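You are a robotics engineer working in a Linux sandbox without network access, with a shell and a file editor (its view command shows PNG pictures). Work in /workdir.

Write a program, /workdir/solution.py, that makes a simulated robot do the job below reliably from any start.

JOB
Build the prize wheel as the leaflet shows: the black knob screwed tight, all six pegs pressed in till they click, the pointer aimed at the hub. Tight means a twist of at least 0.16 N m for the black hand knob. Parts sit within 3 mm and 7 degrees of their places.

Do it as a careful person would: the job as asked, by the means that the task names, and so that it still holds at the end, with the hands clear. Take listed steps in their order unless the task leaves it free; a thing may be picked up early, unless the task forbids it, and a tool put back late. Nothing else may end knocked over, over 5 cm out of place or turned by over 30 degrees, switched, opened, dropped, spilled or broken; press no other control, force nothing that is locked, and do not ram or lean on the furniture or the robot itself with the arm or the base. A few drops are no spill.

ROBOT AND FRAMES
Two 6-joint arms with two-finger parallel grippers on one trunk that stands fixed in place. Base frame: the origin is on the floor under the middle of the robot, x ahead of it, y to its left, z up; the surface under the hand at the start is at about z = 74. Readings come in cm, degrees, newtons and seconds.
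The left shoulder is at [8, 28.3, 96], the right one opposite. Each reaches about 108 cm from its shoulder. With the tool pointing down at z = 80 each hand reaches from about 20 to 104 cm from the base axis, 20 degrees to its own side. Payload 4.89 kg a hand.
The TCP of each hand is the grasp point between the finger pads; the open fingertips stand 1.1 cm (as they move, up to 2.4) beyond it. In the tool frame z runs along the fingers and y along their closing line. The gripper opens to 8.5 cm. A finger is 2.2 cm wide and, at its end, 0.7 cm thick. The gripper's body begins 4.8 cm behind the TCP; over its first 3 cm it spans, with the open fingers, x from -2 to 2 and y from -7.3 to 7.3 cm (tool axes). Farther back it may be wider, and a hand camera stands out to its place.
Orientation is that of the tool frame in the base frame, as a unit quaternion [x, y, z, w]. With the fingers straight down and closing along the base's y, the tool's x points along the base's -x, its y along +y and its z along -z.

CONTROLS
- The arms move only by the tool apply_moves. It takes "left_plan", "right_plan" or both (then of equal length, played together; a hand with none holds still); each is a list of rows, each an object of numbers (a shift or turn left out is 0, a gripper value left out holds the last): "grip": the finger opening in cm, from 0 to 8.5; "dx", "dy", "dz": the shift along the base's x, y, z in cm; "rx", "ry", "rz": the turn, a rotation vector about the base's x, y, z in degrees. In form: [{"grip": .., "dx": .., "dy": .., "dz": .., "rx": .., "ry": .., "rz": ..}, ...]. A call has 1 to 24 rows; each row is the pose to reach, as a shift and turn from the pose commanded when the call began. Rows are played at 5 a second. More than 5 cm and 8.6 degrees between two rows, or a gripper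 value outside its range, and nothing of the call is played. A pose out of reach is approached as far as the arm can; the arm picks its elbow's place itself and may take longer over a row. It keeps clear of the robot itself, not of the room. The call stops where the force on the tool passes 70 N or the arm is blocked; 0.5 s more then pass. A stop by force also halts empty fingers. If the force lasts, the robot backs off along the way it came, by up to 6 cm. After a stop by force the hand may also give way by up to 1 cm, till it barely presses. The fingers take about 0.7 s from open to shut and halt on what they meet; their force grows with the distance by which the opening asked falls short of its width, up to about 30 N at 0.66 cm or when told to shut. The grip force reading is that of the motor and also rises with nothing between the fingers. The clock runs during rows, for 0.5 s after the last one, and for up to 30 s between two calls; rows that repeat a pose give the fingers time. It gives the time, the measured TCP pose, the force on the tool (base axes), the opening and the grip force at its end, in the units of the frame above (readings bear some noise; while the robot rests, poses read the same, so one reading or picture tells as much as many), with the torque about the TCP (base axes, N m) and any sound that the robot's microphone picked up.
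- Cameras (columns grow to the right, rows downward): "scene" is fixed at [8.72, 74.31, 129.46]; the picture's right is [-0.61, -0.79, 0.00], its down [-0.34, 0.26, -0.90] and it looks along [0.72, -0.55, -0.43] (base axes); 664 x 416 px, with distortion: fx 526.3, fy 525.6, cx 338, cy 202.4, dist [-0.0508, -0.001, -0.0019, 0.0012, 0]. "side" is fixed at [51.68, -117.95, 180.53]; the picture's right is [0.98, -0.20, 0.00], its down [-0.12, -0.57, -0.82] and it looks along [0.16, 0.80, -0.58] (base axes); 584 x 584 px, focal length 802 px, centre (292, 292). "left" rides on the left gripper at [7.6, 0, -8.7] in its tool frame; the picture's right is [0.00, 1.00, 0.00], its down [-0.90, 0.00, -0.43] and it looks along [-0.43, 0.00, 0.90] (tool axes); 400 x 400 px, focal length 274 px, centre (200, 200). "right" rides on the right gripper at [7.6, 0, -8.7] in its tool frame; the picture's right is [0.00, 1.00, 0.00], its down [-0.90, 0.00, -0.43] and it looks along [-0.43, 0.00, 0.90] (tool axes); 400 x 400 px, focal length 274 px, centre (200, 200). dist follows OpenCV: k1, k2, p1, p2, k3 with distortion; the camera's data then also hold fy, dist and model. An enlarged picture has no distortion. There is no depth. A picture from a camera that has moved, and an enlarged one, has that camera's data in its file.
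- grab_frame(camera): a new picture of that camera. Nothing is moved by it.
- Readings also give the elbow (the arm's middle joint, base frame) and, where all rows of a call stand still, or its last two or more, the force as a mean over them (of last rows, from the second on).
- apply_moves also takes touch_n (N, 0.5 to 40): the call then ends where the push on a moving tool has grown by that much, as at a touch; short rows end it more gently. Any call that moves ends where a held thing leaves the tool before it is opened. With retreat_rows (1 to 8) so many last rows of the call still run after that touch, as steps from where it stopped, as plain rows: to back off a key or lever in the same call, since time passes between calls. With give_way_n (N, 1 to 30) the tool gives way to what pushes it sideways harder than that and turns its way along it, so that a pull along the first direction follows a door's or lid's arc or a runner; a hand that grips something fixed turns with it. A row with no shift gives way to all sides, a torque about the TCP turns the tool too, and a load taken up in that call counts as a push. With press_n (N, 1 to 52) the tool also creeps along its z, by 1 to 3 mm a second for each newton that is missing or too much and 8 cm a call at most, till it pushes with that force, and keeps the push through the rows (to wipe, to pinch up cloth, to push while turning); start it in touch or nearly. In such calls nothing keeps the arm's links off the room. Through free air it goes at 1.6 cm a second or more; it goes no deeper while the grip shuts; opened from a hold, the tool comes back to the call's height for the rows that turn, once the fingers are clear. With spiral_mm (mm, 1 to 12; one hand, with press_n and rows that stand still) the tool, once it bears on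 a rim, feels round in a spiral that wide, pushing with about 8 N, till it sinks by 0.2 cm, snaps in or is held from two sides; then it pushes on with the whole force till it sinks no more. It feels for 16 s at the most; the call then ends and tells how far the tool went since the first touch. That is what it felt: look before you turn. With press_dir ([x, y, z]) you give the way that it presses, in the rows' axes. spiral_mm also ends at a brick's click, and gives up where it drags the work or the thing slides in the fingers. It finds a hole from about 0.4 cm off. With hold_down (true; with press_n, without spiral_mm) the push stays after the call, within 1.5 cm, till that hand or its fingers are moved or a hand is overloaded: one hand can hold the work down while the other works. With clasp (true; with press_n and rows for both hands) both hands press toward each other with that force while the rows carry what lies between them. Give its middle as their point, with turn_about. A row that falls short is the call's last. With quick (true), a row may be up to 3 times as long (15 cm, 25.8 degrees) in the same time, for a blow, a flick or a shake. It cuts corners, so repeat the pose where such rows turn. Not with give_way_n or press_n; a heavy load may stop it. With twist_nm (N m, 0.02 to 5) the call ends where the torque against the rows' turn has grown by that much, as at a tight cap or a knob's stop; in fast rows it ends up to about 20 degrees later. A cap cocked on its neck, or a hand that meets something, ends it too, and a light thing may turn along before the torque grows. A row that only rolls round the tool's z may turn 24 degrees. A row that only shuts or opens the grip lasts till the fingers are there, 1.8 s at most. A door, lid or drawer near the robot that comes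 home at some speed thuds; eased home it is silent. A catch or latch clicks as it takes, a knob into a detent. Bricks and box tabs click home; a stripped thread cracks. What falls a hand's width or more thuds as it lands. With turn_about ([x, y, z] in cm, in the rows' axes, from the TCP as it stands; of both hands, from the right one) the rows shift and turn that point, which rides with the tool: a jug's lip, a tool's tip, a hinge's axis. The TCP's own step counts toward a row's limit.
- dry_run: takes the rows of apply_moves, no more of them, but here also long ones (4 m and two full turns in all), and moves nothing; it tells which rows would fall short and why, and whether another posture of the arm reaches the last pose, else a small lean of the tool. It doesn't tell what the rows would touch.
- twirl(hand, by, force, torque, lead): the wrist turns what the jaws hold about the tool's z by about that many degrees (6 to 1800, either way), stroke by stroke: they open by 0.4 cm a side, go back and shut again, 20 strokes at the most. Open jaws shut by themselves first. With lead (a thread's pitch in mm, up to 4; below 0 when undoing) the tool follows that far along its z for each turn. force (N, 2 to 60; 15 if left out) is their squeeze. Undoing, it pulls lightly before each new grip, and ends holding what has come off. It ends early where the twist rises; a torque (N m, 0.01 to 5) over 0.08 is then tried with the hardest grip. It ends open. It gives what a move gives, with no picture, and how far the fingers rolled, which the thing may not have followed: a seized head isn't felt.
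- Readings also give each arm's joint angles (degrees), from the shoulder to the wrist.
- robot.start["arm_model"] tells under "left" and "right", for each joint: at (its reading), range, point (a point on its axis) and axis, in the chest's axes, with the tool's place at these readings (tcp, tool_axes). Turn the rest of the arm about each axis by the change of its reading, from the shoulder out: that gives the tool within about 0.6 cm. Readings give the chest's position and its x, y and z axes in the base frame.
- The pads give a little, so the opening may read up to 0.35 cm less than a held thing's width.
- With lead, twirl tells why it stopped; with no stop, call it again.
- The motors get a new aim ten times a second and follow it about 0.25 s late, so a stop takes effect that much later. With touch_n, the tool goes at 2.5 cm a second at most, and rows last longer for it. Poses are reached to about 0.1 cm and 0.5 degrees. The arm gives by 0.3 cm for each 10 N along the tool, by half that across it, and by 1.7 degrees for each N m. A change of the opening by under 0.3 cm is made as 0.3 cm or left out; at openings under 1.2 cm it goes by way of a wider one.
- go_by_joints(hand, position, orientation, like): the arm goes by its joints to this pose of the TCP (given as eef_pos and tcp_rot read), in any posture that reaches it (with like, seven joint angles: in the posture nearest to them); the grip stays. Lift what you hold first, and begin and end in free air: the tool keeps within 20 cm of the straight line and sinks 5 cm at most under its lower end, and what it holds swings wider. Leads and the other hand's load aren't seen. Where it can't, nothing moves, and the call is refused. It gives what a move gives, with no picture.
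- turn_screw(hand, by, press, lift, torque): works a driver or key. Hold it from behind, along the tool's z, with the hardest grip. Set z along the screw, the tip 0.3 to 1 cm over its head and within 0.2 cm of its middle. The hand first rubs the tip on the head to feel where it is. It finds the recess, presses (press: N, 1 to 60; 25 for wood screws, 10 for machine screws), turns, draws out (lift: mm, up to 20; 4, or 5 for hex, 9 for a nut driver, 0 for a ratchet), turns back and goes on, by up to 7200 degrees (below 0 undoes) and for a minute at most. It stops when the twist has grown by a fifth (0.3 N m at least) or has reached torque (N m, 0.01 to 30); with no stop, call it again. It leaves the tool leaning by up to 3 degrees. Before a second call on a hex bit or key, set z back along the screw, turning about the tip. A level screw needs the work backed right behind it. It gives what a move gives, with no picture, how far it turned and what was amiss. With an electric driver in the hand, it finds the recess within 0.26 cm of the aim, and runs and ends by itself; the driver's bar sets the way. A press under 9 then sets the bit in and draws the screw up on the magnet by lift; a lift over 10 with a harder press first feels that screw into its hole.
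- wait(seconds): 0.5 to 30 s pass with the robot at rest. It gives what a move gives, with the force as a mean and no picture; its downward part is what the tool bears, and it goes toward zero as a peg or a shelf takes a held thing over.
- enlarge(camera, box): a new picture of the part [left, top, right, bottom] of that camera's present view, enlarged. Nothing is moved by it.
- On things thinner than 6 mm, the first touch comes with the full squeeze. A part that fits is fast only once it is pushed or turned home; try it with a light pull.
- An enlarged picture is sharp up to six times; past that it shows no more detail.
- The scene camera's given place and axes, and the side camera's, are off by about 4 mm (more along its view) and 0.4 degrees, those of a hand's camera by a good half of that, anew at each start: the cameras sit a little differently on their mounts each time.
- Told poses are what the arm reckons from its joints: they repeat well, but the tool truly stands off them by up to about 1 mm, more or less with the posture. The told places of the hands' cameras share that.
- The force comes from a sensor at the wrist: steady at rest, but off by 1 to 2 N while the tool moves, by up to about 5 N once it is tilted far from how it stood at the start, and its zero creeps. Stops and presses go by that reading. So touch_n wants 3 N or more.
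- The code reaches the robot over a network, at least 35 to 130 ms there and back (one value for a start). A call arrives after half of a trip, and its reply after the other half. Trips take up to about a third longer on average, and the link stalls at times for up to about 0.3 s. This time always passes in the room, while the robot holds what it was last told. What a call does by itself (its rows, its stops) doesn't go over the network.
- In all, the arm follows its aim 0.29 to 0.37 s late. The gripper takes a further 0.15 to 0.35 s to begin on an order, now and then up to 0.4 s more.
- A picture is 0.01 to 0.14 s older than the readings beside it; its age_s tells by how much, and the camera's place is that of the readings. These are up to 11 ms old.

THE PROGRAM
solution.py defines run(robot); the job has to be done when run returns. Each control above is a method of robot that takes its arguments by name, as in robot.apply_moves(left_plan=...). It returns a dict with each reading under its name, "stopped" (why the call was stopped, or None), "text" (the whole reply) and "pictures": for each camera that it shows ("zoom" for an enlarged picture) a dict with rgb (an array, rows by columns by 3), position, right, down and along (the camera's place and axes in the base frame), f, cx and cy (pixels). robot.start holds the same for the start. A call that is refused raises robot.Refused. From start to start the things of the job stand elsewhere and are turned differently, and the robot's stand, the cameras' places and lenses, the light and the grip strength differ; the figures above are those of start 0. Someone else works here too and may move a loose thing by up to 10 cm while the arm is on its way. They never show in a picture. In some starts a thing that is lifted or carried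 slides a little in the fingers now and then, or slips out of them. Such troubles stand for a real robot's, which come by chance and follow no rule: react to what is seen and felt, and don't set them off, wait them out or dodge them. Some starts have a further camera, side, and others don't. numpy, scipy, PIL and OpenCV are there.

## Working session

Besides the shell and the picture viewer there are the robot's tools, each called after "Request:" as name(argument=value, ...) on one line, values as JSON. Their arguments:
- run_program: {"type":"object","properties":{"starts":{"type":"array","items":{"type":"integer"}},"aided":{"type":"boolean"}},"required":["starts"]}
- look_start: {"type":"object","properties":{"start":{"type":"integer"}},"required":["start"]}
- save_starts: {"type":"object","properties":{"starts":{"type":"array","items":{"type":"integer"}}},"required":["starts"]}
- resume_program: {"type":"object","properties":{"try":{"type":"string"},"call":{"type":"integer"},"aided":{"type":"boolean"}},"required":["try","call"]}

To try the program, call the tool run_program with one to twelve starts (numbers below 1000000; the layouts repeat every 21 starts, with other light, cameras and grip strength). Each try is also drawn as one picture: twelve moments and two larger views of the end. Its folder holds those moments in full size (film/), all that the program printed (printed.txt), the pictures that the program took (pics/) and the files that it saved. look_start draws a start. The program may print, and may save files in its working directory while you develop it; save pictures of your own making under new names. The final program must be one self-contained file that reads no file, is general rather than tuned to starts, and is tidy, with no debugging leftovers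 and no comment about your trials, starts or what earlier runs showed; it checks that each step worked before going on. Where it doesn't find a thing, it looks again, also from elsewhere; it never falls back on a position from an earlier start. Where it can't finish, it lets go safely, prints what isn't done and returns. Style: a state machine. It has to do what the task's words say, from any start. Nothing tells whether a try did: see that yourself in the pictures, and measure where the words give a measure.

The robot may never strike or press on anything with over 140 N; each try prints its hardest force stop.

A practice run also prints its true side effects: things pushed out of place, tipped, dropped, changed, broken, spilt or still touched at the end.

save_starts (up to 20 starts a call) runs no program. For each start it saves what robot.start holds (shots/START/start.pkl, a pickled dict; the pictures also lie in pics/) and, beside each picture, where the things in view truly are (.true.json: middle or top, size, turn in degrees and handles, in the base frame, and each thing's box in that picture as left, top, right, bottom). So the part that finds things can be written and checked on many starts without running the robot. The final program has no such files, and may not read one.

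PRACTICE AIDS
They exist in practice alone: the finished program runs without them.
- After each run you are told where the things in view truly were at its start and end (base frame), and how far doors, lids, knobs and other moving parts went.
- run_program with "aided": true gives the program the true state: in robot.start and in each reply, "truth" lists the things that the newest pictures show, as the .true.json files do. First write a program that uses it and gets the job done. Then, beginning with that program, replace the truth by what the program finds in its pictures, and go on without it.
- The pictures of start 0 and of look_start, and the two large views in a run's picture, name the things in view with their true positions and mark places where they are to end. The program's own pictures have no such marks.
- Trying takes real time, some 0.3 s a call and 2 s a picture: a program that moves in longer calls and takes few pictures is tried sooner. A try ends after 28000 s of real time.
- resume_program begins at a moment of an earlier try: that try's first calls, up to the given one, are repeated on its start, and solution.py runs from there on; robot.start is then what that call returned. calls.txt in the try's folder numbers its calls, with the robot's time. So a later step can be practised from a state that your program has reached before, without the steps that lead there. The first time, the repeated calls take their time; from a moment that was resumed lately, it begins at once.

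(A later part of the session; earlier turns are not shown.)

```bash
cd /workdir; cat src/4_*.py src/5_*.py
```

```text
# ---------------------------------------------------------------------------- the arms

WIDE = 8.5
MOUNT = posed((7.57, 0, -8.65), np.array([[0, 1, 0], [-0.9026, 0, -0.4305], [-0.4305, 0, 0.9026]]).T)
ARM_LENGTH, WRIST_OFFSET, WRIST_LINK, WRIST_TO_TCP = 81.7, 13.4, 10.0, 24.2
TABLE = 74.0                # a first guess; each arm measures the table's height for itself
CRUISE = 10.4               # the lowest point of hand and load travels this far over the table
DOWN = [0.0, 0.0, -1.0]


class Setback(Exception):
    """A step went wrong, and the job has to look again before it goes on."""


def tip_length(opening):
    """How far the fingertips stand beyond the TCP."""
    return float(np.interp(opening, (0, 1.3, 2.5, 4.0, 5.5, 7.0, 8.5), (2.36, 2.39, 2.35, 2.2, 1.96, 1.58, 1.06)))


def box(*layers):
    """The corners of a body in the tool frame, from layers of (least x, most x, least y, most y, z)."""
    return np.array([(x, y, z) for x0, x1, y0, y1, z in layers for x in (x0, x1) for y in (y0, y1)], float)


def hand_pieces(opening):
    """The fingers, their links and the palm, as convex pieces in the tool frame."""
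    tip, half = tip_length(opening), opening / 2
    finger = [box((-0.85, 0.85, half, half + 0.7, tip), (-1.1, 1.1, half, half + 0.7, tip - 0.4),
                  (-1.1, 1.1, half, half + 0.7, tip - 3.8)),
              box((-0.8, 0.8, half + 0.7, half + 1.0, tip - 0.65), (-0.8, 0.8, half + 0.7, half + 1.45, tip - 1.1),
                  (-1.3, 1.3, half + 0.5, half + 1.45, tip - 3.6)),
              box((-1.6, 1.6, half + 0.1, half + 2.6, tip - 3.6), (-2, 2, 0.7 + 0.3 * half, 6.4 + 0.22 * half, -6.5))]
    return finger + [piece * (1, -1, 1) for piece in finger] + [box((-2, 2, -3, 3, -4.8), (-2, 2, -3, 3, -6.5))]


@functools.lru_cache(None)
def hand_points(opening):
    """Points along all edges of the hand, with its camera and what stands out behind, in the tool frame."""
    rear = [box((6.3, 9.8, -1.5, 1.5, -8.0), (6.3, 9.8, -1.5, 1.5, -11.2)),
            box((-5.3, 6.3, -1.5, 1.5, -8.0), (-5.3, 6.3, -3.8, 3.8, -11.7))]
    pairs = np.array([pair for piece in hand_pieces(opening) + rear for pair in itertools.combinations(piece, 2)])
    share = np.linspace(0, 1, 7)[:, None, None]
    points = (pairs[:, 0] * (1 - share) + pairs[:, 1] * share).reshape(-1, 3)
    return points[np.unique(np.round(points / 0.45), axis=0, return_index=True)[1]]


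class Arm:
    """One arm with its gripper and camera. The closing line is always kept level."""

    def __init__(self, robot, name):
        self.robot, self.name, self.reading = robot, name, robot.start
        self.side = 1 if name == 'left' else -1
        self.shoulder = np.array([6.0, 42.0 * self.side, 96.0 - TABLE])
        self.colour = table_colour(robot.start['pictures'][name]['rgb'])
        self.mount, self.table, self.calibrated = MOUNT, TABLE, False
        self.aim = self.pose                    # the pose last commanded
        self.snapped = False                    # whether a snap was heard since this was last cleared
        self.load, self.hold = None, None       # the kind of part in the fingers and its pose in the tool frame
        self.width = None                       # the opening with that part in them

    @property
    def pose(self):
        axes = Rotation.from_quat(self.reading[f'{self.name}_tcp_rot']).as_matrix()
        return raised(posed(self.reading[f'{self.name}_eef_pos'], axes), -self.table)

    @property
    def opening(self):
        return self.reading[f'{self.name}_opening']

    @property
    def force(self):
        return np.array(self.reading[f'{self.name}_wrist_force'])

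    @property
    def twist(self):
        """The torque against a clockwise turn."""
        return self.reading[f'{self.name}_torque'][2]

    @property
    def roll(self):
        return self.posture(self.aim)[1]

    def outward(self, point):
        """The heading of the arm's plane with the wrist over a point."""
        way = point[:2] - self.shoulder[:2]
        return heading(way) + self.side * math.degrees(math.asin(WRIST_OFFSET / max(norm(way), 20)))

    def posture(self, tool):
        """For a tool pose: how much farther the arm could stretch, the wrist's roll and the wrist's first joint."""
        wrist = tool[:3, 3] - WRIST_TO_TCP * tool[:3, 2]
        plane = self.outward(wrist)
        link = np.cross(tool[:3, 2], direction(plane + 90))
        link /= norm(link)
        joint = wrist - WRIST_LINK * link
        spare = ARM_LENGTH - math.hypot((joint - self.shoulder) @ direction(plane), joint[2] - self.shoulder[2])
        return spare, -heading((-tool[:3, 0] @ link, tool[:3, 1] @ link)), joint

    def within_reach(self, tool):
        """The pose drawn toward the shoulder as far as it has to be."""
        while self.posture(tool)[0] < 0.6:
            tool = frame(-0.3 * direction(heading(tool[:2, 3] - self.shoulder[:2]))) @ tool
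        return tool

    def lowest(self, tool):
        """The height of the lowest point of hand and load."""
        points = hand_points(0.0)
        if self.load:
            points = np.vstack([points, apply(self.hold, self.load.points)])
        return apply(tool, points)[:, 2].min()

    def aloft(self, tool):
        return self.within_reach(raised(tool, max(CRUISE - self.lowest(tool), 0)))

    def facing(self, point, distance, turn=0.0, floor=0.0):
        """A pose with a point that far ahead of the TCP and the hand above a floor; it leans out as far as needed."""
        for lean in range(0, 30, 5):
            tool = tool_at(point, self.outward(point) + turn, lean * math.cos(math.radians(turn))) @ frame((0, 0, -distance))
            tool = raised(tool, max(floor - self.lowest(tool), 0))
            if self.posture(tool)[0] > 1:
                break
        return self.within_reach(tool)

    def vantage(self, point, distance, turn=0.0):
        return self.facing(point, distance, turn, CRUISE)

    def call(self, control, **arguments):
        """Gives an order. Returns why it was stopped, or None."""
        self.reading = getattr(self.robot, control)(**arguments)
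        self.snapped |= 'snap' in str(self.reading.get('heard'))
        # The motors leave a small error standing. Only what goes beyond it tells that the aim has changed.
        pose = self.pose
        shift = np.clip(self.aim[:3, 3] - pose[:3, 3], -0.06, 0.06)
        turn = np.clip(Rotation.from_matrix(self.aim[:3, :3] @ pose[:3, :3].T).as_rotvec(degrees=True), -0.3, 0.3)
        exact = self.reading['stopped'] is None and control == 'apply_moves' and 'press_n' not in arguments
        self.aim = posed(pose[:3, 3] + shift, nudge(shift, turn)[:3, :3] @ pose[:3, :3]) if exact else pose
        if self.load and self.opening < self.width - 0.4:
            kind, self.load = self.load, None
            raise Setback(f'the {kind.name} slipped out of the fingers')
        return self.reading['stopped']

    def play(self, rows, **options):
        return self.call('apply_moves', **{f'{self.name}_plan': rows}, **options)

    def move(self, *poses, step=3.5, grip=None, **options):
        """Goes in straight legs through the poses, step cm a row. Returns why it was stopped, or None."""
        def place(tool):
            middle = self.outward(tool[:3, 3])
            return np.r_[tool[:3, 3], middle + wrap(yaw_of(tool) - middle), lean_of(tool)]
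        path = []
        for a, b in itertools.pairwise(map(place, (self.aim, *poses))):
            rows = math.ceil(max(norm((b - a)[:3]) / step, norm((b - a)[3:]) / 7.5) - 0.02)
            path += [a + (b - a) * i / rows for i in range(1, rows + 1)]
        return self.follow([tool_at(p[:3], *p[3:]) for p in path] + [poses[-1]], grip, **options)

    def follow(self, path, grip=None, **options):
        """Plays one row for each pose. Returns why it was stopped, or None."""
        for first in range(0, len(path), 20):
            now, leg = self.aim, path[first:first + 20]
            rows = [row(tool[:3, 3] - now[:3, 3], tool[:3, :3] @ now[:3, :3].T, grip) for tool in leg]
            self.aim = leg[-1]
            if self.play(rows, **options):
                break
        return self.reading['stopped']

    def go(self, *poses, **options):
        """A move through free air."""
        if self.move(*poses, **options):
            raise Setback(f'the {self.name} arm was stopped on its way')

    def travel(self, goal, grip=None):
        """Goes up, across and down to a pose."""
        self.go(self.aloft(self.aim), self.aloft(goal), goal, step=2.5 if self.load else 4.0, grip=grip)

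    def press(self, force, rows=5, **options):
        """Pushes straight down on the spot."""
        return self.play([row()] * rows, press_n=force, press_dir=DOWN, **options)

    def screw(self, axis, angle, step, lead=0.0, **options):
        """Turns clockwise about the upright through a point, step degrees a row, and sinks by lead cm a turn."""
        angles = np.linspace(0, angle, math.ceil(abs(angle) / step) + 1)[1:]
        path = [raised(turned(self.aim, -a, axis), -lead * a / 360) for a in angles]
        return self.follow(path + path[-1:] * 2, **options)

        self.play([row(grip=opening)])

    def look(self, point=None, size=None):
        """The camera's whole view, or the part that many cm wide round a point, enlarged."""
        if point is None:
            picture, = self.robot.grab_frame(camera=self.name)['pictures'].values()
        else:
            whole = self.robot.start['pictures'][self.name]
            side = whole['rgb'].shape[0]
            x, y, depth = apply(inv(self.pose @ self.mount), point)
            half = int(np.clip(whole['f'] * size / max(depth, 1) / 2, side / 12 + 1, side / 2 - 1))
            u, v = (int(np.clip(side / 2 + whole['f'] * a / max(depth, 1), half, side - half)) for a in (x, y))
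            picture = self.robot.enlarge(camera=self.name, box=[u - half, v - half, u + half, v + half])['pictures']['zoom']
        if self.colour is None:
            self.colour = table_colour(picture['rgb'])
        axes = Rotation.from_matrix(np.c_[picture['right'], picture['down'], picture['along']] @ MOUNT[:3, :3].T)
        view = View(picture, self.colour, posed(self.pose[:3, 3], axes.as_matrix()), self.mount)
        view.hide(hand_pieces(self.opening), view.tool)
        return view

    def look_past(self, point=None, size=None):
        """A view in which the part in the fingers counts as hidden too."""
        view = self.look(point, size)
        if self.load:
            view.hide(self.load.solid, view.tool @ self.hold)
        return view


def row(shift=(0, 0, 0), turn=np.eye(3), grip=None):
    values = (*shift, *Rotation.from_matrix(turn).as_rotvec(degrees=True))
    entries = dict(zip(('dx', 'dy', 'dz', 'rx', 'ry', 'rz'), map(float, values)))
    return entries if grip is None else {**entries, 'grip': float(grip)}


# ---------------------------------------------------------------------------- choosing a hand and a grasp

JAW_GAP = 1.2               # the jaws are this much wider than a part that they are about to take
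LET_GO = 0.6                # and this much wider than one that they release
LEANS = (0, 3, -3, 6, -6, 10, -10, 15, -15, 20, -20, 25, -25, 30, -30)
RIGHTING_LEANS = (55, 60, -55, -60)     # against the axis of a lying part, so that it can be stood up
DEAD_END = 40               # the cost of a resting place from which no single grasp leads on
PAD = np.array([(x, 0, -z) for x in np.linspace(-1.1, 1.1, 45) for z in np.arange(0, 3.8, 0.05) if abs(x) < 0.86 + 0.625 * z])


@dataclass
class Grasp:
    cost: float
    arm: Arm
    tool: np.ndarray
    width: float            # of the part, along the closing line
    snug: bool              # whether the part is held so that it can be fitted; if not, it can only be moved aside


def pillars(things):
    """Rows of (x, y, radius, top): upright cylinders round the pieces of (kind, pose) pairs."""
    rows = []
    for kind, pose in things:
        for piece in kind.solid:
            points = apply(pose, piece)
            middle = (points.min(axis=0) + points.max(axis=0))[:2] / 2
            rows.append((*middle, norm(points[:, :2] - middle, axis=1).max(), points[:, 2].max()))
    return np.array(rows)


def pads_over(point, tips, yaw, lean, width):
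    """The tool pose with the middle of the pads on a point and the fingertips at a height."""
    pad = apply(tool_at((0, 0, 0), yaw, lean), PAD + (0, 0, tip_length(width)))
    height = tips - pad[:, 2].min()
    off_level = np.abs(pad[:, 2] + height - point[2])
    level = pad[off_level < off_level.min() + 0.08]
    return tool_at((*(point[:2] - level[:, :2].mean(axis=0)), height), yaw, lean)


def snug_grasps(kind, pose):
    """(cost, tool pose, width) for the grasps that hold a part square to its axis, with a level closing line."""
    headings = kind.grips or range(0, 360, 15)
    if tilt_of(pose) > 1:
        uphill = heading(pose[2, :2])
        headings = [a for a in (uphill, uphill + 180) if not kind.grips or min(abs(wrap(a - grip)) for grip in kind.grips) < 8]
    leans = RIGHTING_LEANS if kind.lying(pose) else [lean for lean in LEANS if abs(lean) <= kind.max_lean]
    floor = kind.lowest(pose) + min(kind.tips, 0.1)
    for yaw, lean in itertools.product(headings, leans):
        tool = pose @ pads_over(np.array(kind.waist), kind.tips, yaw, lean, kind.width)
        yield 0.0, raised(tool, max(floor - apply(tool, PAD + (0, 0, tip_length(kind.width)))[:, 2].min(), 0)), kind.width


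def loose_grasps(kind, pose):
    """(cost, tool pose, width) for grasps from any side and off the middle, for a part that is hard to get at."""
    for turn in range(0, 360, 15):
        axes = frame(yaw=yaw_of(pose) + turn)
        points = apply(inv(axes) @ pose, kind.points)
        low, high = points.min(axis=0), points.max(axis=0)
        width = high[1] - low[1]
        for aside, lean in itertools.product((0, 0.4, -0.4, 0.8, -0.8), (0, 15, -15)) if width < WIDE - JAW_GAP else ():
            middle = (low + high) / 2 + (aside, 0, 0)
            tool = axes @ pads_over(middle, max(low[2] + 0.1, middle[2] - 0.8), 0, lean, width)
            yield 2 + 3 * abs(aside) + 3 * abs(math.sin(math.radians(2 * turn))) + width / 2, tool, width


def strain(arm, tool, opening, rise, obstacles):
    """How awkward a pose is, with a straight way of rise above it; infinite if it can't be taken."""
    spare, roll, joint = arm.posture(raised(tool, rise))
    if spare < 0.6 or abs(roll) > 155 or not -62 < lean_of(tool) < 37 or joint[2] - rise < 10:
        return math.inf
    points = apply(tool, hand_points(round(opening, 1)))
    near = obstacles[(obstacles[:, 3] > points[:, 2].min()) & (norm(obstacles[:, :2] - tool[:2, 3], axis=1) < obstacles[:, 2] + 17)]
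    points = points[points[:, 2] < near[:, 3].max(initial=0) + 1]
    aside = np.hypot(points[:, :1] - near[:, 0], points[:, 1:2] - near[:, 1]) - near[:, 2]
    gap = np.maximum(aside, points[:, 2:] - near[:, 3]).min(initial=9.0)
    if gap < 0.15:
        return math.inf
    return abs(lean_of(tool)) / 10 + (roll / 70) ** 2 + 3 * max(1 - gap, 0) + 0.4 * max(3 - spare, 0)


def find_grasps(arms, kind, pose, obstacles, snug=True):
    """The grasps that the arms can take, the easiest first."""
    grasps = [Grasp(cost + strain(arm, tool, width + JAW_GAP, kind.top, obstacles), arm, tool, width, snug)
              for cost, tool, width in (snug_grasps if snug else loose_grasps)(kind, pose) for arm in arms]
    return sorted((grasp for grasp in grasps if grasp.cost < math.inf), key=lambda grasp: grasp.cost)


def best_turn(arm, kind, hold, width, goal, obstacles):
    """The cost of setting a held part at a goal, and the best of the turns that leave the part looking the same."""
    others = obstacles[norm(obstacles[:, :2] - goal[:2, 3], axis=1) > 1.2]      # not what it is threaded on
    turns = np.arange(0, 360, kind.period or 15) if tilt_of(goal) < 1 else [0]
    return min((strain(arm, goal @ frame(yaw=turn) @ inv(hold), width + LET_GO, kind.stroke + 1, others), turn) for turn in turns)


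def easiest(grasps, kind, pose, goal, obstacles):
    """The cost of the easiest way to take a part to a goal in one grasp, and that grasp; None if there is none."""
    best, placing = (math.inf, None), {}
    for grasp in grasps:
        if grasp.cost >= best[0]:
            break
        hold = inv(grasp.tool) @ pose
        alike = grasp.snug and not kind.period and tilt_of(goal) < 1
        key = (grasp.arm, round(hold[0, 2], 2)) if alike else id(grasp)
        if key not in placing:
            placing[key] = best_turn(grasp.arm, kind, hold, grasp.width, goal, obstacles)[0]
        if grasp.cost + placing[key] < best[0]:
            best = grasp.cost + placing[key], grasp
    return best


def onward_cost(arms, kind, pose, seat, obstacles):
    """The cost of the next move from a pose: to the seat, or for a lying knob, to stand it up where it is."""
    goal = frame((*pose[:2, 3], 0)) if kind is KNOB and kind.lying(pose) else seat
    return easiest(find_grasps(arms, kind, pose, obstacles), kind, pose, goal, obstacles)[0]


def plan_rest(grasps, kind, pose, spots, seat, obstacles, arms):
    """The cost, grasp and resting pose of the best way to one of some free spots, with the next move in mind."""
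    upright = [grasp for grasp in grasps if grasp.snug] if kind is KNOB and kind.lying(pose) else []
    laid = kind.resting(frame(-apply(pose, kind.waist)) @ pose, 0)
    yaws = range(0, 360 if tilt_of(pose) > 1 else kind.period or 1, 30)
    best = math.inf, None, None
    for spot in spots:
        for options, rest in [(upright, frame((*spot, 0)))] + [(grasps, frame((*spot, 0), yaw) @ laid) for yaw in yaws]:
            cost, grasp = easiest(options, kind, pose, rest, obstacles)
            if cost < best[0]:
                cost += min(onward_cost(arms, kind, rest, seat, obstacles), DEAD_END) + 15 * kind.lying(rest)
                best = min(best, (cost, grasp, rest), key=lambda way: way[0])
    return best
```

```bash
cd /workdir; cat src/6_*.py
```

```text
# ---------------------------------------------------------------------------- what stands where

FAR_EDGE = 104.0            # no hand reaches beyond this
NO_OBSTACLES = np.zeros((0, 4))


@dataclass(eq=False)
class Step:
    kind: Kind
    offset: np.ndarray      # the seat, from the wheel for a peg and from the base otherwise
    hover: float            # from this high over the seat the camera sees past the part
    marks: list = None      # outlines at the seat, in its frame


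@dataclass(eq=False)
class Sighting:
    kind: Kind
    pose: np.ndarray
    score: float

    @property
    def middle(self):
        return apply(self.pose, self.kind.waist)

    def near(self, other, distance):
        return norm((self.middle - other.middle)[:2]) < distance


def leaflet():
    def under(kind, depth):
        return [([piece - (0, 0, depth) for piece in pieces], colour) for pieces, colour in kind.marks]
    return [Step(DISC, frame((0, 0, BASE_TOP)), 7.0),
            Step(WHEEL, frame((0, 0, WHEEL_SEAT)), 7.0),
            Step(WASHER, frame((0, 0, HUB_TOP)), 4.0),
            Step(KNOB, frame((0, 0, KNOB_SEAT)), 4.5, under(WASHER, KNOB_SEAT - HUB_TOP)),
            *(Step(PEG, frame(HOLE_RING * direction(a) + (0, 0, WHEEL_FACE - WHEEL_SEAT)), 4.0, PEG_HOLE) for a in range(0, 360, 60)),
            Step(POST, frame((SOCKET, 0, BASE_TOP)), 4.6, POST_HOLE),
            Step(POINTER, frame((SOCKET, 0, POST_SHOULDER)), 6.0, under(POST, POST_SHOULDER - BASE_TOP))]


class Bench:
    """The base with what is built on it, and the loose parts as they were last seen."""

    def __init__(self):
        self.base, self.wheel = None, None
        self.todo, self.built, self.loose = leaflet(), [], []
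        self.mistaken = []                  # sightings that did not stand a closer look
        self.trays = NO_OBSTACLES           # the edges of trays round the chosen part, if it lies on the table

    def seat(self, step):
        return (self.wheel if step.kind is PEG else self.base) @ step.offset

    def obstacles(self, but=None):
        fitted = [(step.kind, self.seat(step)) for step in self.built]
        loose = [(part.kind, part.pose) for part in self.loose if part is not but and (part.score > 0.72 or part.kind is WHEEL)]
        return np.vstack([pillars([(BASE, self.base)] + fitted + loose), self.trays])

    def sightings(self, kind):
        return [part for part in self.loose if part.kind is kind]

    def forget(self, part):
        self.loose = [old for old in self.loose if old is not part]

    def note(self, part):
        """Enters a sure sighting in place of the others of that part."""
        self.loose = [old for old in self.loose if old.kind is not part.kind or old.kind is PEG and not old.near(part, 1.2)] + [part]

    def enter(self, step, done):
        """Counts a step as done, or as still to do."""
        if step.kind is WHEEL:
            self.wheel = self.seat(step)
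        if done:
            self.built.append(self.todo.pop(self.todo.index(step)))
        else:
            self.todo.insert(0, self.built.pop())

    def attitudes(self, kind, view, mask):
        """The ways in which a part can rest on what a patch lies on: the table, the wheel, the base or its tray."""
        carriers = [top for carrier, pose, top in ((WHEEL, self.wheel, WHEEL_FACE), (BASE, self.base, BASE_TOP))
                    if pose is not None and sample(view.cover(carrier.solid, pose), centroid(mask)) > 0.5]
        on_table = share_round(view, mask, cloth) > 0.5 and WHEEL_FACE not in carriers
        level = 0.0 if on_table else carriers[0] if carriers else kind.tray
        upright = frame((0, 0, level)) if level == kind.tray > 0 else kind.resting(frame(), level)
        return [upright, kind.resting(frame(pitch=90), level)] if kind.side_marks else [upright]

    def can_be(self, part):
        """Whether a sighting is within reach and is not a fitted part, a wheel's hub or a known mistake."""
        others = [Sighting(step.kind, self.seat(step), 1.0) for step in self.built] + self.mistaken
        hubs = [wheel.pose for wheel in self.sightings(WHEEL)] + [self.wheel] * (self.wheel is not None)
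        return (part.middle[0] < FAR_EDGE and not any(other.kind is part.kind and other.near(part, 1.2) for other in others)
                and (part.kind is not POST or all(apart(part.pose, hub) > 2.5 for hub in hubs)))

    def spot(self, kind, view):
        """The loose parts of a kind that a view may show, the likeliest first; a patch can give several."""
        if kind is WHEEL:
            found = spot_wheel(view, 0.0)
        else:
            found = [match_patch(kind, view, mask, pose) for mask in blobs(view, kind.blob) for pose in self.attitudes(kind, view, mask)]
        parts = [Sighting(kind, pose, score - 0.08 * kind.lying(pose)) for pose, score in found if kind is WHEEL or score > 0.55]
        return sorted(filter(self.can_be, parts), key=lambda part: -part.score)

    def scan(self, view):
        """Notes the loose parts in a view, and forgets those that are no longer there."""
        for kind in dict.fromkeys(step.kind for step in self.todo):
            for old in self.sightings(kind):
                if view.shows(apply(old.pose, kind.points)).all() and not present(kind, view, old.pose):
                    self.forget(old)
            for new in self.spot(kind, view):
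                same = [old for old in self.sightings(kind) if old.near(new, kind.radius + 0.8)]
                if all(old.score < new.score or not old.near(new, 1.5) for old in same):
                    self.loose = [old for old in self.loose if old not in same] + [new]

    def spot_base(self, view):
        """Finds the base anew in a view; tells whether it is there."""
        found = spot_axle(view) if self.wheel is None else spot_wheel(view, WHEEL_SEAT)
        for pose, _ in found:
            if self.wheel is not None:
                self.wheel = pose
            self.base = turn_to_nose(view, pose)
        return bool(found)

    def track(self, views, whole):
        """Corrects the poses of wheel and base, and the base's turn if the views show the whole; tells whether they fit."""
        wheel = self.wheel
        if wheel is not None:
            wheel, quality = refine(WHEEL.marks[:1], views, wheel, 0.8, turn=0)
            if quality < 0.5:
                return False
            wheel = turn_to_sectors(views[0], wheel)
            for view, step in itertools.product(views, self.built):
                view.hide(step.kind.solid, wheel if step.kind is WHEEL else self.seat(step))
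        guesses = [self.base, turn_to_nose(views[0], self.base)] if whole else [self.base]
        base, quality = max((refine(BASE.marks, views, guess, 0.8, turn=30 * whole) for guess in guesses), key=lambda o: o[1])
        if quality > 0.6:
            self.base, self.wheel = base, wheel
        return quality > 0.6
```

```bash
cd /workdir; cat src/7_*.py
```

```text
# ---------------------------------------------------------------------------- the job

STATIONS = ((75, 36), (76, -18), (78, 8), (88, 45), (88, 15), (88, -15), (62, -15), (62, 15), (62, 45), (75, 62), (75, -42))
RELAY_STATIONS = ((64, 5), (64, -20), (64, 30), (82, 5))
CALIBRATION_VIEWS = ((0, 0, (0, 0, 16)), (65, 0, (3, 4, 9)), (30, 25, (-1, -3, 12)),
                     (-30, -15, (5, 4, 12)), (-65, 0, (3, -4, 9)), (0, 0, (0, 0, 6)))     # turn, lean, where in the tool frame
VIEW_TURNS = (0, 70, -70, 130)          # after each setback a part is looked at from another side
KNOB_TIGHT, KNOB_AIM = 0.19, 0.25       # N m; both have a margin over the 0.16 asked for
MAX_ROLL, MAX_STROKES = 145, 14
MAX_SETBACKS = 12                       # in one step


class State(enum.Enum):
    SURVEY = enum.auto()
    CALIBRATE = enum.auto()
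    CHOOSE = enum.auto()
    FIND = enum.auto()
    PLAN = enum.auto()
    PICK = enum.auto()
    SET_DOWN = enum.auto()
    AIM = enum.auto()
    INSERT = enum.auto()
    THREAD = enum.auto()
    TIGHTEN = enum.auto()
    CLICK = enum.auto()
    PRESS = enum.auto()
    CHECK = enum.auto()
    RECOVER = enum.auto()
    LEAVE = enum.auto()
    DONE = enum.auto()


class Job:
    """The state machine: each state is the method of its name and returns the next state."""

    def __init__(self, robot):
        self.robot = robot
        self.arms = [Arm(robot, 'left'), Arm(robot, 'right')]
        self.arm = self.arms[0]         # the arm at work
        self.bench = Bench()
        self.step = None                # the step in hand
        self.part = None                # the loose part chosen for it
        self.grasp = None               # how that part is taken
        self.rest = None                # where it is set down on its way, if it takes two grasps
        self.goal = None                # where the held part is to go
        self.lost_at = None             # where the hand was when it last came up empty
        self.setbacks = 0

    def run(self):
        state = State.SURVEY
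        while state is not State.DONE:
            try:
                state = getattr(self, state.name.lower())()
            except (Setback, self.robot.Refused) as trouble:
                print(f'{state.name.lower()}: {trouble}')
                self.setbacks += 1
                state = State.RECOVER
            if self.setbacks > MAX_SETBACKS and state is State.RECOVER:
                state = State.LEAVE if self.setbacks <= MAX_SETBACKS + 3 else State.DONE
        left = ', '.join(step.kind.name for step in self.bench.todo)
        print(f'not done: {left}' if left else 'the prize wheel is built')

    # ------------------------------------------------------------------------ the hands

    def other(self, arm):
        return self.arms[arm is self.arms[0]]

    def park(self, arm):
        """Takes an arm out of the way; a load stays over the table, where it came from."""
        spot = np.array([44.0, 46.0 * arm.side, 26.0])
        if arm.load:
            arm.travel(arm.aloft(self.part.pose @ inv(arm.hold)))
        elif norm(arm.pose[:3, 3] - spot) > 3:
            arm.travel(tool_at(spot, arm.outward(spot)))

    def use(self, arm):
        """Gives the table to one arm."""
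        self.park(self.other(arm))
        self.arm = arm
        return arm

    def gap(self):
        """How far the held part is above its goal."""
        return (self.arm.pose @ self.arm.hold)[2, 3] - self.goal[2, 3]

    def release(self):
        """Lets go and backs off; the part counts as loose until its step is checked."""
        arm = self.arm
        self.part = Sighting(arm.load, arm.pose @ arm.hold, 1.0)
        self.bench.note(self.part)
        arm.load = None
        arm.set_grip(arm.width + LET_GO)
        arm.go(arm.within_reach(raised(arm.aim, self.part.kind.top + 0.3)), step=1.0)

    def put(self, rest):
        """Sets the held part down by touch."""
        arm = self.use(self.arm)
        turn = best_turn(arm, arm.load, arm.hold, arm.width, rest, self.bench.obstacles())[1]
        tool = rest @ frame(yaw=turn) @ inv(arm.hold)
        arm.travel(arm.within_reach(raised(tool, 1.5 - arm.load.bottom)))
        arm.move(raised(tool, -0.05), step=0.4, touch_n=5)
        self.release()

    def grasps(self, part, snug=True):
        """The ways to take a loose part; what it rests on is not in the way."""
        obstacles = self.bench.obstacles(but=part)
        return find_grasps(self.arms, part.kind, part.pose, obstacles[obstacles[:, 3] > part.kind.lowest(part.pose) + 0.2], snug)

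    def direct_way(self, part):
        """The cost and the grasp that take a part to its seat in one go. The knob can only be turned from straight above."""
        grasps = [] if part.kind is KNOB and KNOB.lying(part.pose) else self.grasps(part)
        return easiest(grasps, part.kind, part.pose, self.bench.seat(self.step), self.bench.obstacles(but=part))

    # ------------------------------------------------------------------------ the cameras

    def stations(self, places=STATIONS):
        """Views of the table from one place after another."""
        for point in np.c_[places, np.zeros(len(places))]:
            free = [arm for arm in self.arms if arm.load is None]
            arm = self.use(min(free, key=lambda arm: norm(arm.shoulder - point)))
            arm.travel(arm.vantage(point, 23), grip=WIDE)
            yield arm.look()

    def search(self, found, what):
        """Looks over the table until found() holds."""
        views = self.stations()
        while not found():
            view = next(views, None)
            if view is None:
                self.bench.mistaken.clear()
                raise Setback(f'{what} is nowhere to be seen')
            if self.bench.base is None:
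                self.bench.spot_base(view)
            self.bench.scan(view)

    def measure_base(self):
        """Measures the base from above, and seeks it if it has moved. Returns the view. A held wheel blocks its hand's view."""
        bench, worker = self.bench, self.arm
        try:
            for _ in range(4):
                arm = self.use(self.other(worker) if worker.load is WHEEL else worker)
                middle = apply(bench.base, (2.5, 0, 0))
                arm.travel(arm.vantage(middle, 22), grip=None if arm.load else WIDE)
                view = arm.look_past()
                if not bench.track([view], whole=True):
                    if not bench.spot_base(arm.look_past()) and not any(map(bench.spot_base, self.stations())):
                        break
                elif norm(apply(bench.base, (2.5, 0, 0)) - middle) < 1.5:
                    return view
            raise Setback('the base is nowhere to be seen')
        finally:
            self.arm = worker

    def examine(self, part):
        """Measures a loose part from two sides. Tells whether it is there, and forgets it if not."""
        arm, kind, bench = self.arm, part.kind, self.bench
        above = arm.vantage(part.middle, 12 + kind.radius / 2, VIEW_TURNS[self.setbacks % len(VIEW_TURNS)])
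        views = []
        for aside in (-3.5, 3.5):
            arm.travel(arm.within_reach(above @ frame((0, aside, 0))), grip=WIDE)
            views.append(arm.look(part.middle, 2 * kind.radius + 6))
        seen = sorted((new for new in bench.spot(kind, views[0]) if new.near(part, 3)), key=lambda new: norm(new.middle - part.middle))
        pose, quality = measure(kind, views, [new.pose for new in seen if new.near(seen[0], 1.2)] + [part.pose])
        there = quality > 0.65 and kind.lowest(pose) > -0.3
        bench.forget(part)
        if not there:
            bench.mistaken.append(part)
        if not there or kind.lowest(pose) < 0.3 or kind.lying(pose):
            view = arm.look()
            bench.scan(view)
            bench.trays = tray_edges(view)
        if there:
            part.pose, part.score = pose, 1.0
            bench.note(part)
        return there

    def glance(self, part, slack):
        """Makes sure from near that a loose part is still in its place, and corrects that place."""
        kind = part.kind
        view = self.arm.look(part.middle, 2 * kind.radius + 4)
        pose, quality = refine(kind.marks_in(part.pose), [view], part.pose, slack, turn=kind.turn_spread(part.pose))
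        if quality < 0.6 or apart(pose, part.pose) > 2 * slack:
            self.bench.forget(part)
            raise Setback(f'the {kind.name} is not where it was')
        part.pose = pose

    # ------------------------------------------------------------------------ states

    def survey(self):
        bench = self.bench
        self.search(lambda: bench.base is not None and all(bench.sightings(step.kind) for step in bench.todo), 'a part')
        return State.CALIBRATE

    def calibrate(self):
        """Finds how each camera sits on its hand, and the table's height, from several views of a round part."""
        for arm in reversed(self.arms):
            if arm.calibrated:
                continue
            rounds = [part for part in self.bench.loose if not part.kind.period and not part.kind.lying(part.pose)]
            part = min(rounds, key=lambda p: max(norm(p.pose[:2, 3] - arm.shoulder[:2]), 75) - 20 * p.score - p.kind.radius)
            self.use(arm).travel(arm.vantage(part.middle, 16), grip=WIDE)
            self.glance(part, 1.0)
            middle, views = part.middle, []
            for turn, lean, spot in CALIBRATION_VIEWS:
                arm.go(arm.within_reach(tool_at(middle, arm.outward(middle) + turn, lean) @ frame(-np.array(spot))))
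                views.append(arm.look(middle, 2 * part.kind.radius + 3.5))
            mount, pose, quality = fit_mount(part.kind, views, part.pose)
            if quality < 0.7:
                raise Setback(f'the {arm.name} camera could not be calibrated')
            arm.mount, arm.calibrated = mount, True
            arm.table += pose[2, 3] - part.pose[2, 3]
            arm.aim = raised(arm.aim, part.pose[2, 3] - pose[2, 3])
        self.measure_base()
        return State.CHOOSE

    def choose(self):
        """Takes the next step; of the holes, the farthest comes first, so that no peg stands in the hand's way."""
        todo = self.bench.todo
        if not todo:
            return State.LEAVE
        alike = [step for step in todo if step.kind is todo[0].kind]
        self.step = max(alike, key=lambda step: norm(self.bench.seat(step)[:2, 3] - self.arms[0].shoulder[:2]))
        return State.FIND

    def find(self):
        """Chooses a part and measures it: a dropped one first, then the surest and handiest."""
        kind, bench = self.step.kind, self.bench
        bench.trays = NO_OBSTACLES
        self.search(lambda: bench.sightings(kind), f'the {kind.name}')
        ways = {part: self.direct_way(part) for part in bench.sightings(kind)}

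        def rank(part):
            dropped = self.lost_at is not None and apart(part.pose, self.lost_at) < 20 and abs(part.pose[2, 3] - kind.tray) > 0.1
            return min(ways[part][0], 12) - 25 * part.score - 20 * dropped
        self.part = min(ways, key=rank)
        grasp = ways[self.part][1]
        self.use(grasp.arm if grasp else min(self.arms, key=lambda arm: norm(arm.shoulder - self.part.middle)))
        return State.PLAN if self.examine(self.part) else State.FIND

    def plan(self):
        """Chooses hand and grasp. A part that can't go to its seat in one grasp goes to a free place first."""
        part, bench = self.part, self.bench
        self.grasp, self.rest = self.direct_way(part)[1], None
        if self.grasp:
            return State.PICK
        grasps = self.grasps(part) or self.grasps(part, snug=False)
        best = math.inf, None, None
        for view in self.stations(RELAY_STATIONS) if grasps else ():
            spots = free_spots(view, part.kind.width / 2 + 2.6)[:6]
            way = plan_rest(grasps, part.kind, part.pose, spots, bench.seat(self.step), bench.obstacles(but=part), self.arms)
            best = min(best, way, key=lambda way: way[0])
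            if best[0] < DEAD_END:
                break
        _, self.grasp, self.rest = best
        if self.grasp is None:
            bench.forget(part)
            raise Setback(f'no hand can take the {part.kind.name} where it is')
        return State.PICK

    def pick(self):
        grasp, part, kind = self.grasp, self.part, self.part.kind
        arm, hold = self.use(grasp.arm), inv(grasp.tool) @ part.pose
        above = apply(part.pose, kind.points)[:, 2].max() - arm.lowest(grasp.tool) + 0.5
        hover = arm.vantage(part.middle, 10) if kind.lying(part.pose) else arm.within_reach(raised(grasp.tool, above + 1.5))
        arm.travel(hover, grip=grasp.width + JAW_GAP)
        self.glance(part, 0.4)
        tool = part.pose @ inv(hold)
        if kind.lying(part.pose):
            arm.travel(raised(tool, above + 1.5))
        arm.go(raised(tool, above), step=1.0)
        arm.go(tool, step=0.5, touch_n=8)
        arm.set_grip(0)
        self.bench.forget(part)
        if abs(arm.opening - grasp.width) > (0.4 if grasp.snug else grasp.width / 2):
            arm.set_grip(grasp.width + JAW_GAP)
            raise Setback(f'the fingers did not get hold of the {kind.name}')
        arm.load, arm.width, arm.hold = kind, arm.opening, inv(arm.pose) @ part.pose
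        arm.hold[1, 3] = hold[1, 3]
        if kind is KNOB and apart(part.pose, self.bench.base) < 0.5:
            self.goal = part.pose
            return State.THREAD
        arm.go(raised(arm.aim, 0.8 - kind.bottom), step=0.4)
        return State.AIM if self.rest is None else State.SET_DOWN

    def set_down(self):
        self.put(self.rest)
        self.setbacks += 1
        return State.FIND if self.setbacks <= MAX_SETBACKS else State.LEAVE

    def aim(self):
        """Carries the part near its seat, backed off along the fingers so that the camera sees past it, and measures the seat."""
        arm, step, bench = self.use(self.arm), self.step, self.bench
        kind, seat = step.kind, bench.seat(step)
        cost, turn = best_turn(arm, kind, arm.hold, arm.width, seat, bench.obstacles())
        if cost == math.inf:
            self.rest = self.part.pose
            return State.SET_DOWN
        tool = seat @ frame(yaw=turn) @ inv(arm.hold)
        back = (step.hover + self.setbacks % 3) / tool[2, 2] ** 2
        views = []
        for aside in (5, -5) if kind is WHEEL else (0,):
            (arm.go if views else arm.travel)(arm.within_reach(tool @ frame((0, aside, -back))))
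            views.append(arm.look_past(seat[:3, 3], 5) if step.marks else arm.look_past())
        if step.marks:
            seat, quality = refine(step.marks, views, seat, 0.4, turn=0)
            found = quality > 0.5
        else:
            found, seat = bench.track(views, whole=False), bench.seat(step)
        if not found:
            raise Setback(f'the seat of the {kind.name} is not where it was')
        self.goal = seat @ frame(yaw=turn)
        return State.INSERT

    def insert(self):
        """Lowers the part by touch; where it bears on a rim, the hand feels for the hole."""
        arm, kind = self.arm, self.step.kind
        tool = self.goal @ inv(arm.hold)
        arm.snapped = False
        arm.go(arm.within_reach(raised(tool, self.step.hover)), raised(tool, kind.stroke + 1.0), step=1.5)
        arm.move(raised(tool, -0.05), step=0.25, touch_n=5)
        if kind is KNOB:
            return State.THREAD
        entered = kind.stroke - 0.3
        for force in (6, 10, 10, 14, 14):
            if arm.snapped or self.gap() < (entered if kind is PEG else 0.07):
                break
            if force > 6 and self.gap() > entered:
                arm.press(force, spiral_mm=4)
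            else:
                arm.press(force, rows=8)
            if self.gap() > 0.3 and kind is not PEG:
                arm.move(raised(arm.aim, -self.gap() - 0.05), step=0.25, touch_n=5)
        if self.gap() > entered - 0.1 * (kind is not PEG) and not arm.snapped:
            raise Setback(f'the {kind.name} does not go in')
        if kind is PEG:
            return State.CLICK
        self.release()
        return State.CHECK

    def thread(self):
        """Turns the knob under a light push, then tries it with a light pull."""
        arm = self.arm
        arm.press(3)
        arm.screw(self.goal[:3, 3], arm.roll + MAX_ROLL, 6, press_n=3, press_dir=DOWN, twist_nm=0.1)
        level = arm.pose
        arm.go(raised(level, 0.3), step=0.1)
        if arm.pose[2, 3] - level[2, 3] > 0.2:
            raise Setback('the knob has not caught the thread')
        arm.go(level)
        return State.TIGHTEN

    def tighten(self):
        """Runs the knob down in strokes, and ends in small steps till the wrist feels it tight."""
        arm, axis, twist = self.arm, self.goal[:3, 3], 0.0
        for _ in range(MAX_STROKES):
            arm.set_grip(KNOB.width + JAW_GAP)
            zero = arm.twist
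            arm.screw(axis, -60 * ((MAX_ROLL + 15 - arm.roll) // 60), 8)
            arm.set_grip(0)
            if arm.screw(axis, arm.roll + MAX_ROLL, 3.5, THREAD_PITCH, twist_nm=0.1):
                for _ in range(8):
                    if twist < KNOB_AIM:
                        arm.screw(axis, 3, 1)
                        twist = max(twist, arm.twist - zero)
            if twist > KNOB_TIGHT:
                break
        self.release()
        if twist <= KNOB_TIGHT:
            raise Setback('the knob does not get tight')
        return State.CHECK

    def click(self):
        """Presses the peg in the fingers till it snaps in, or till it slides in them."""
        arm = self.arm
        for force in (12, 17, 22, 27):
            if not arm.snapped and self.gap() > -0.2:
                arm.press(force, rows=8)
        self.release()
        return State.CHECK if arm.snapped else State.PRESS

    def press(self):
        """Presses a peg that stands in its hole from above, with the shut fingertips."""
        arm = self.arm
        tool = arm.facing(apply(self.goal, (0, 0, PEG.top)), tip_length(0))
        arm.travel(raised(tool, 1.5), grip=0)
        for force in (15, 25, 35, None):
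            arm.move(raised(tool, -0.1), step=0.25, touch_n=5)
            if arm.snapped or force is None:
                break
            arm.press(force, rows=8)
            arm.go(raised(tool, 1.5), step=0.5)
        home = arm.snapped or arm.pose[2, 3] - tool[2, 3] < 0.12
        arm.go(arm.aloft(arm.aim), step=1.0)
        if not home:
            raise Setback('the peg has not clicked')
        return State.CHECK

    def check(self):
        """Looks whether the part is on its seat, and where base and wheel stand now."""
        step, bench = self.step, self.bench
        bench.forget(self.part)
        bench.enter(step, done=True)
        view = self.measure_base()
        if step.kind is not WHEEL and not present(step.kind, view, bench.seat(step)):
            bench.enter(step, done=False)
            raise Setback(f'the {step.kind.name} is not on its seat')
        self.setbacks, self.lost_at = 0, None
        return State.CHOOSE

    def recover(self):
        """Backs off and looks again at what may have changed. A part that keeps failing is put back and taken anew."""
        arm, bench = self.arm, self.bench
        if not all(a.calibrated for a in self.arms):
            bench.base, bench.loose = None, []
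            return State.SURVEY
        if arm.move(arm.aloft(arm.aim), step=0.5, touch_n=7) and arm.load:
            self.release()
        if arm.load:
            self.measure_base()
            if self.setbacks % 3 == 0 and self.rest is None:
                self.rest = self.part.pose
            return State.AIM if self.rest is None else State.SET_DOWN
        self.lost_at = frame((*arm.aim[:2, 3], 0))
        arm.travel(arm.vantage(self.lost_at[:3, 3], 23), grip=WIDE)
        below = arm.look()
        for view in (self.measure_base(), below):
            bench.scan(view)
        return State.CHOOSE

    def leave(self):
        """Puts back what is still held and takes both hands clear."""
        if self.arm.load:
            self.put(self.part.pose)
        for arm in self.arms:
            self.park(arm)
        return State.DONE


def run(robot):
    Job(robot).run()
```

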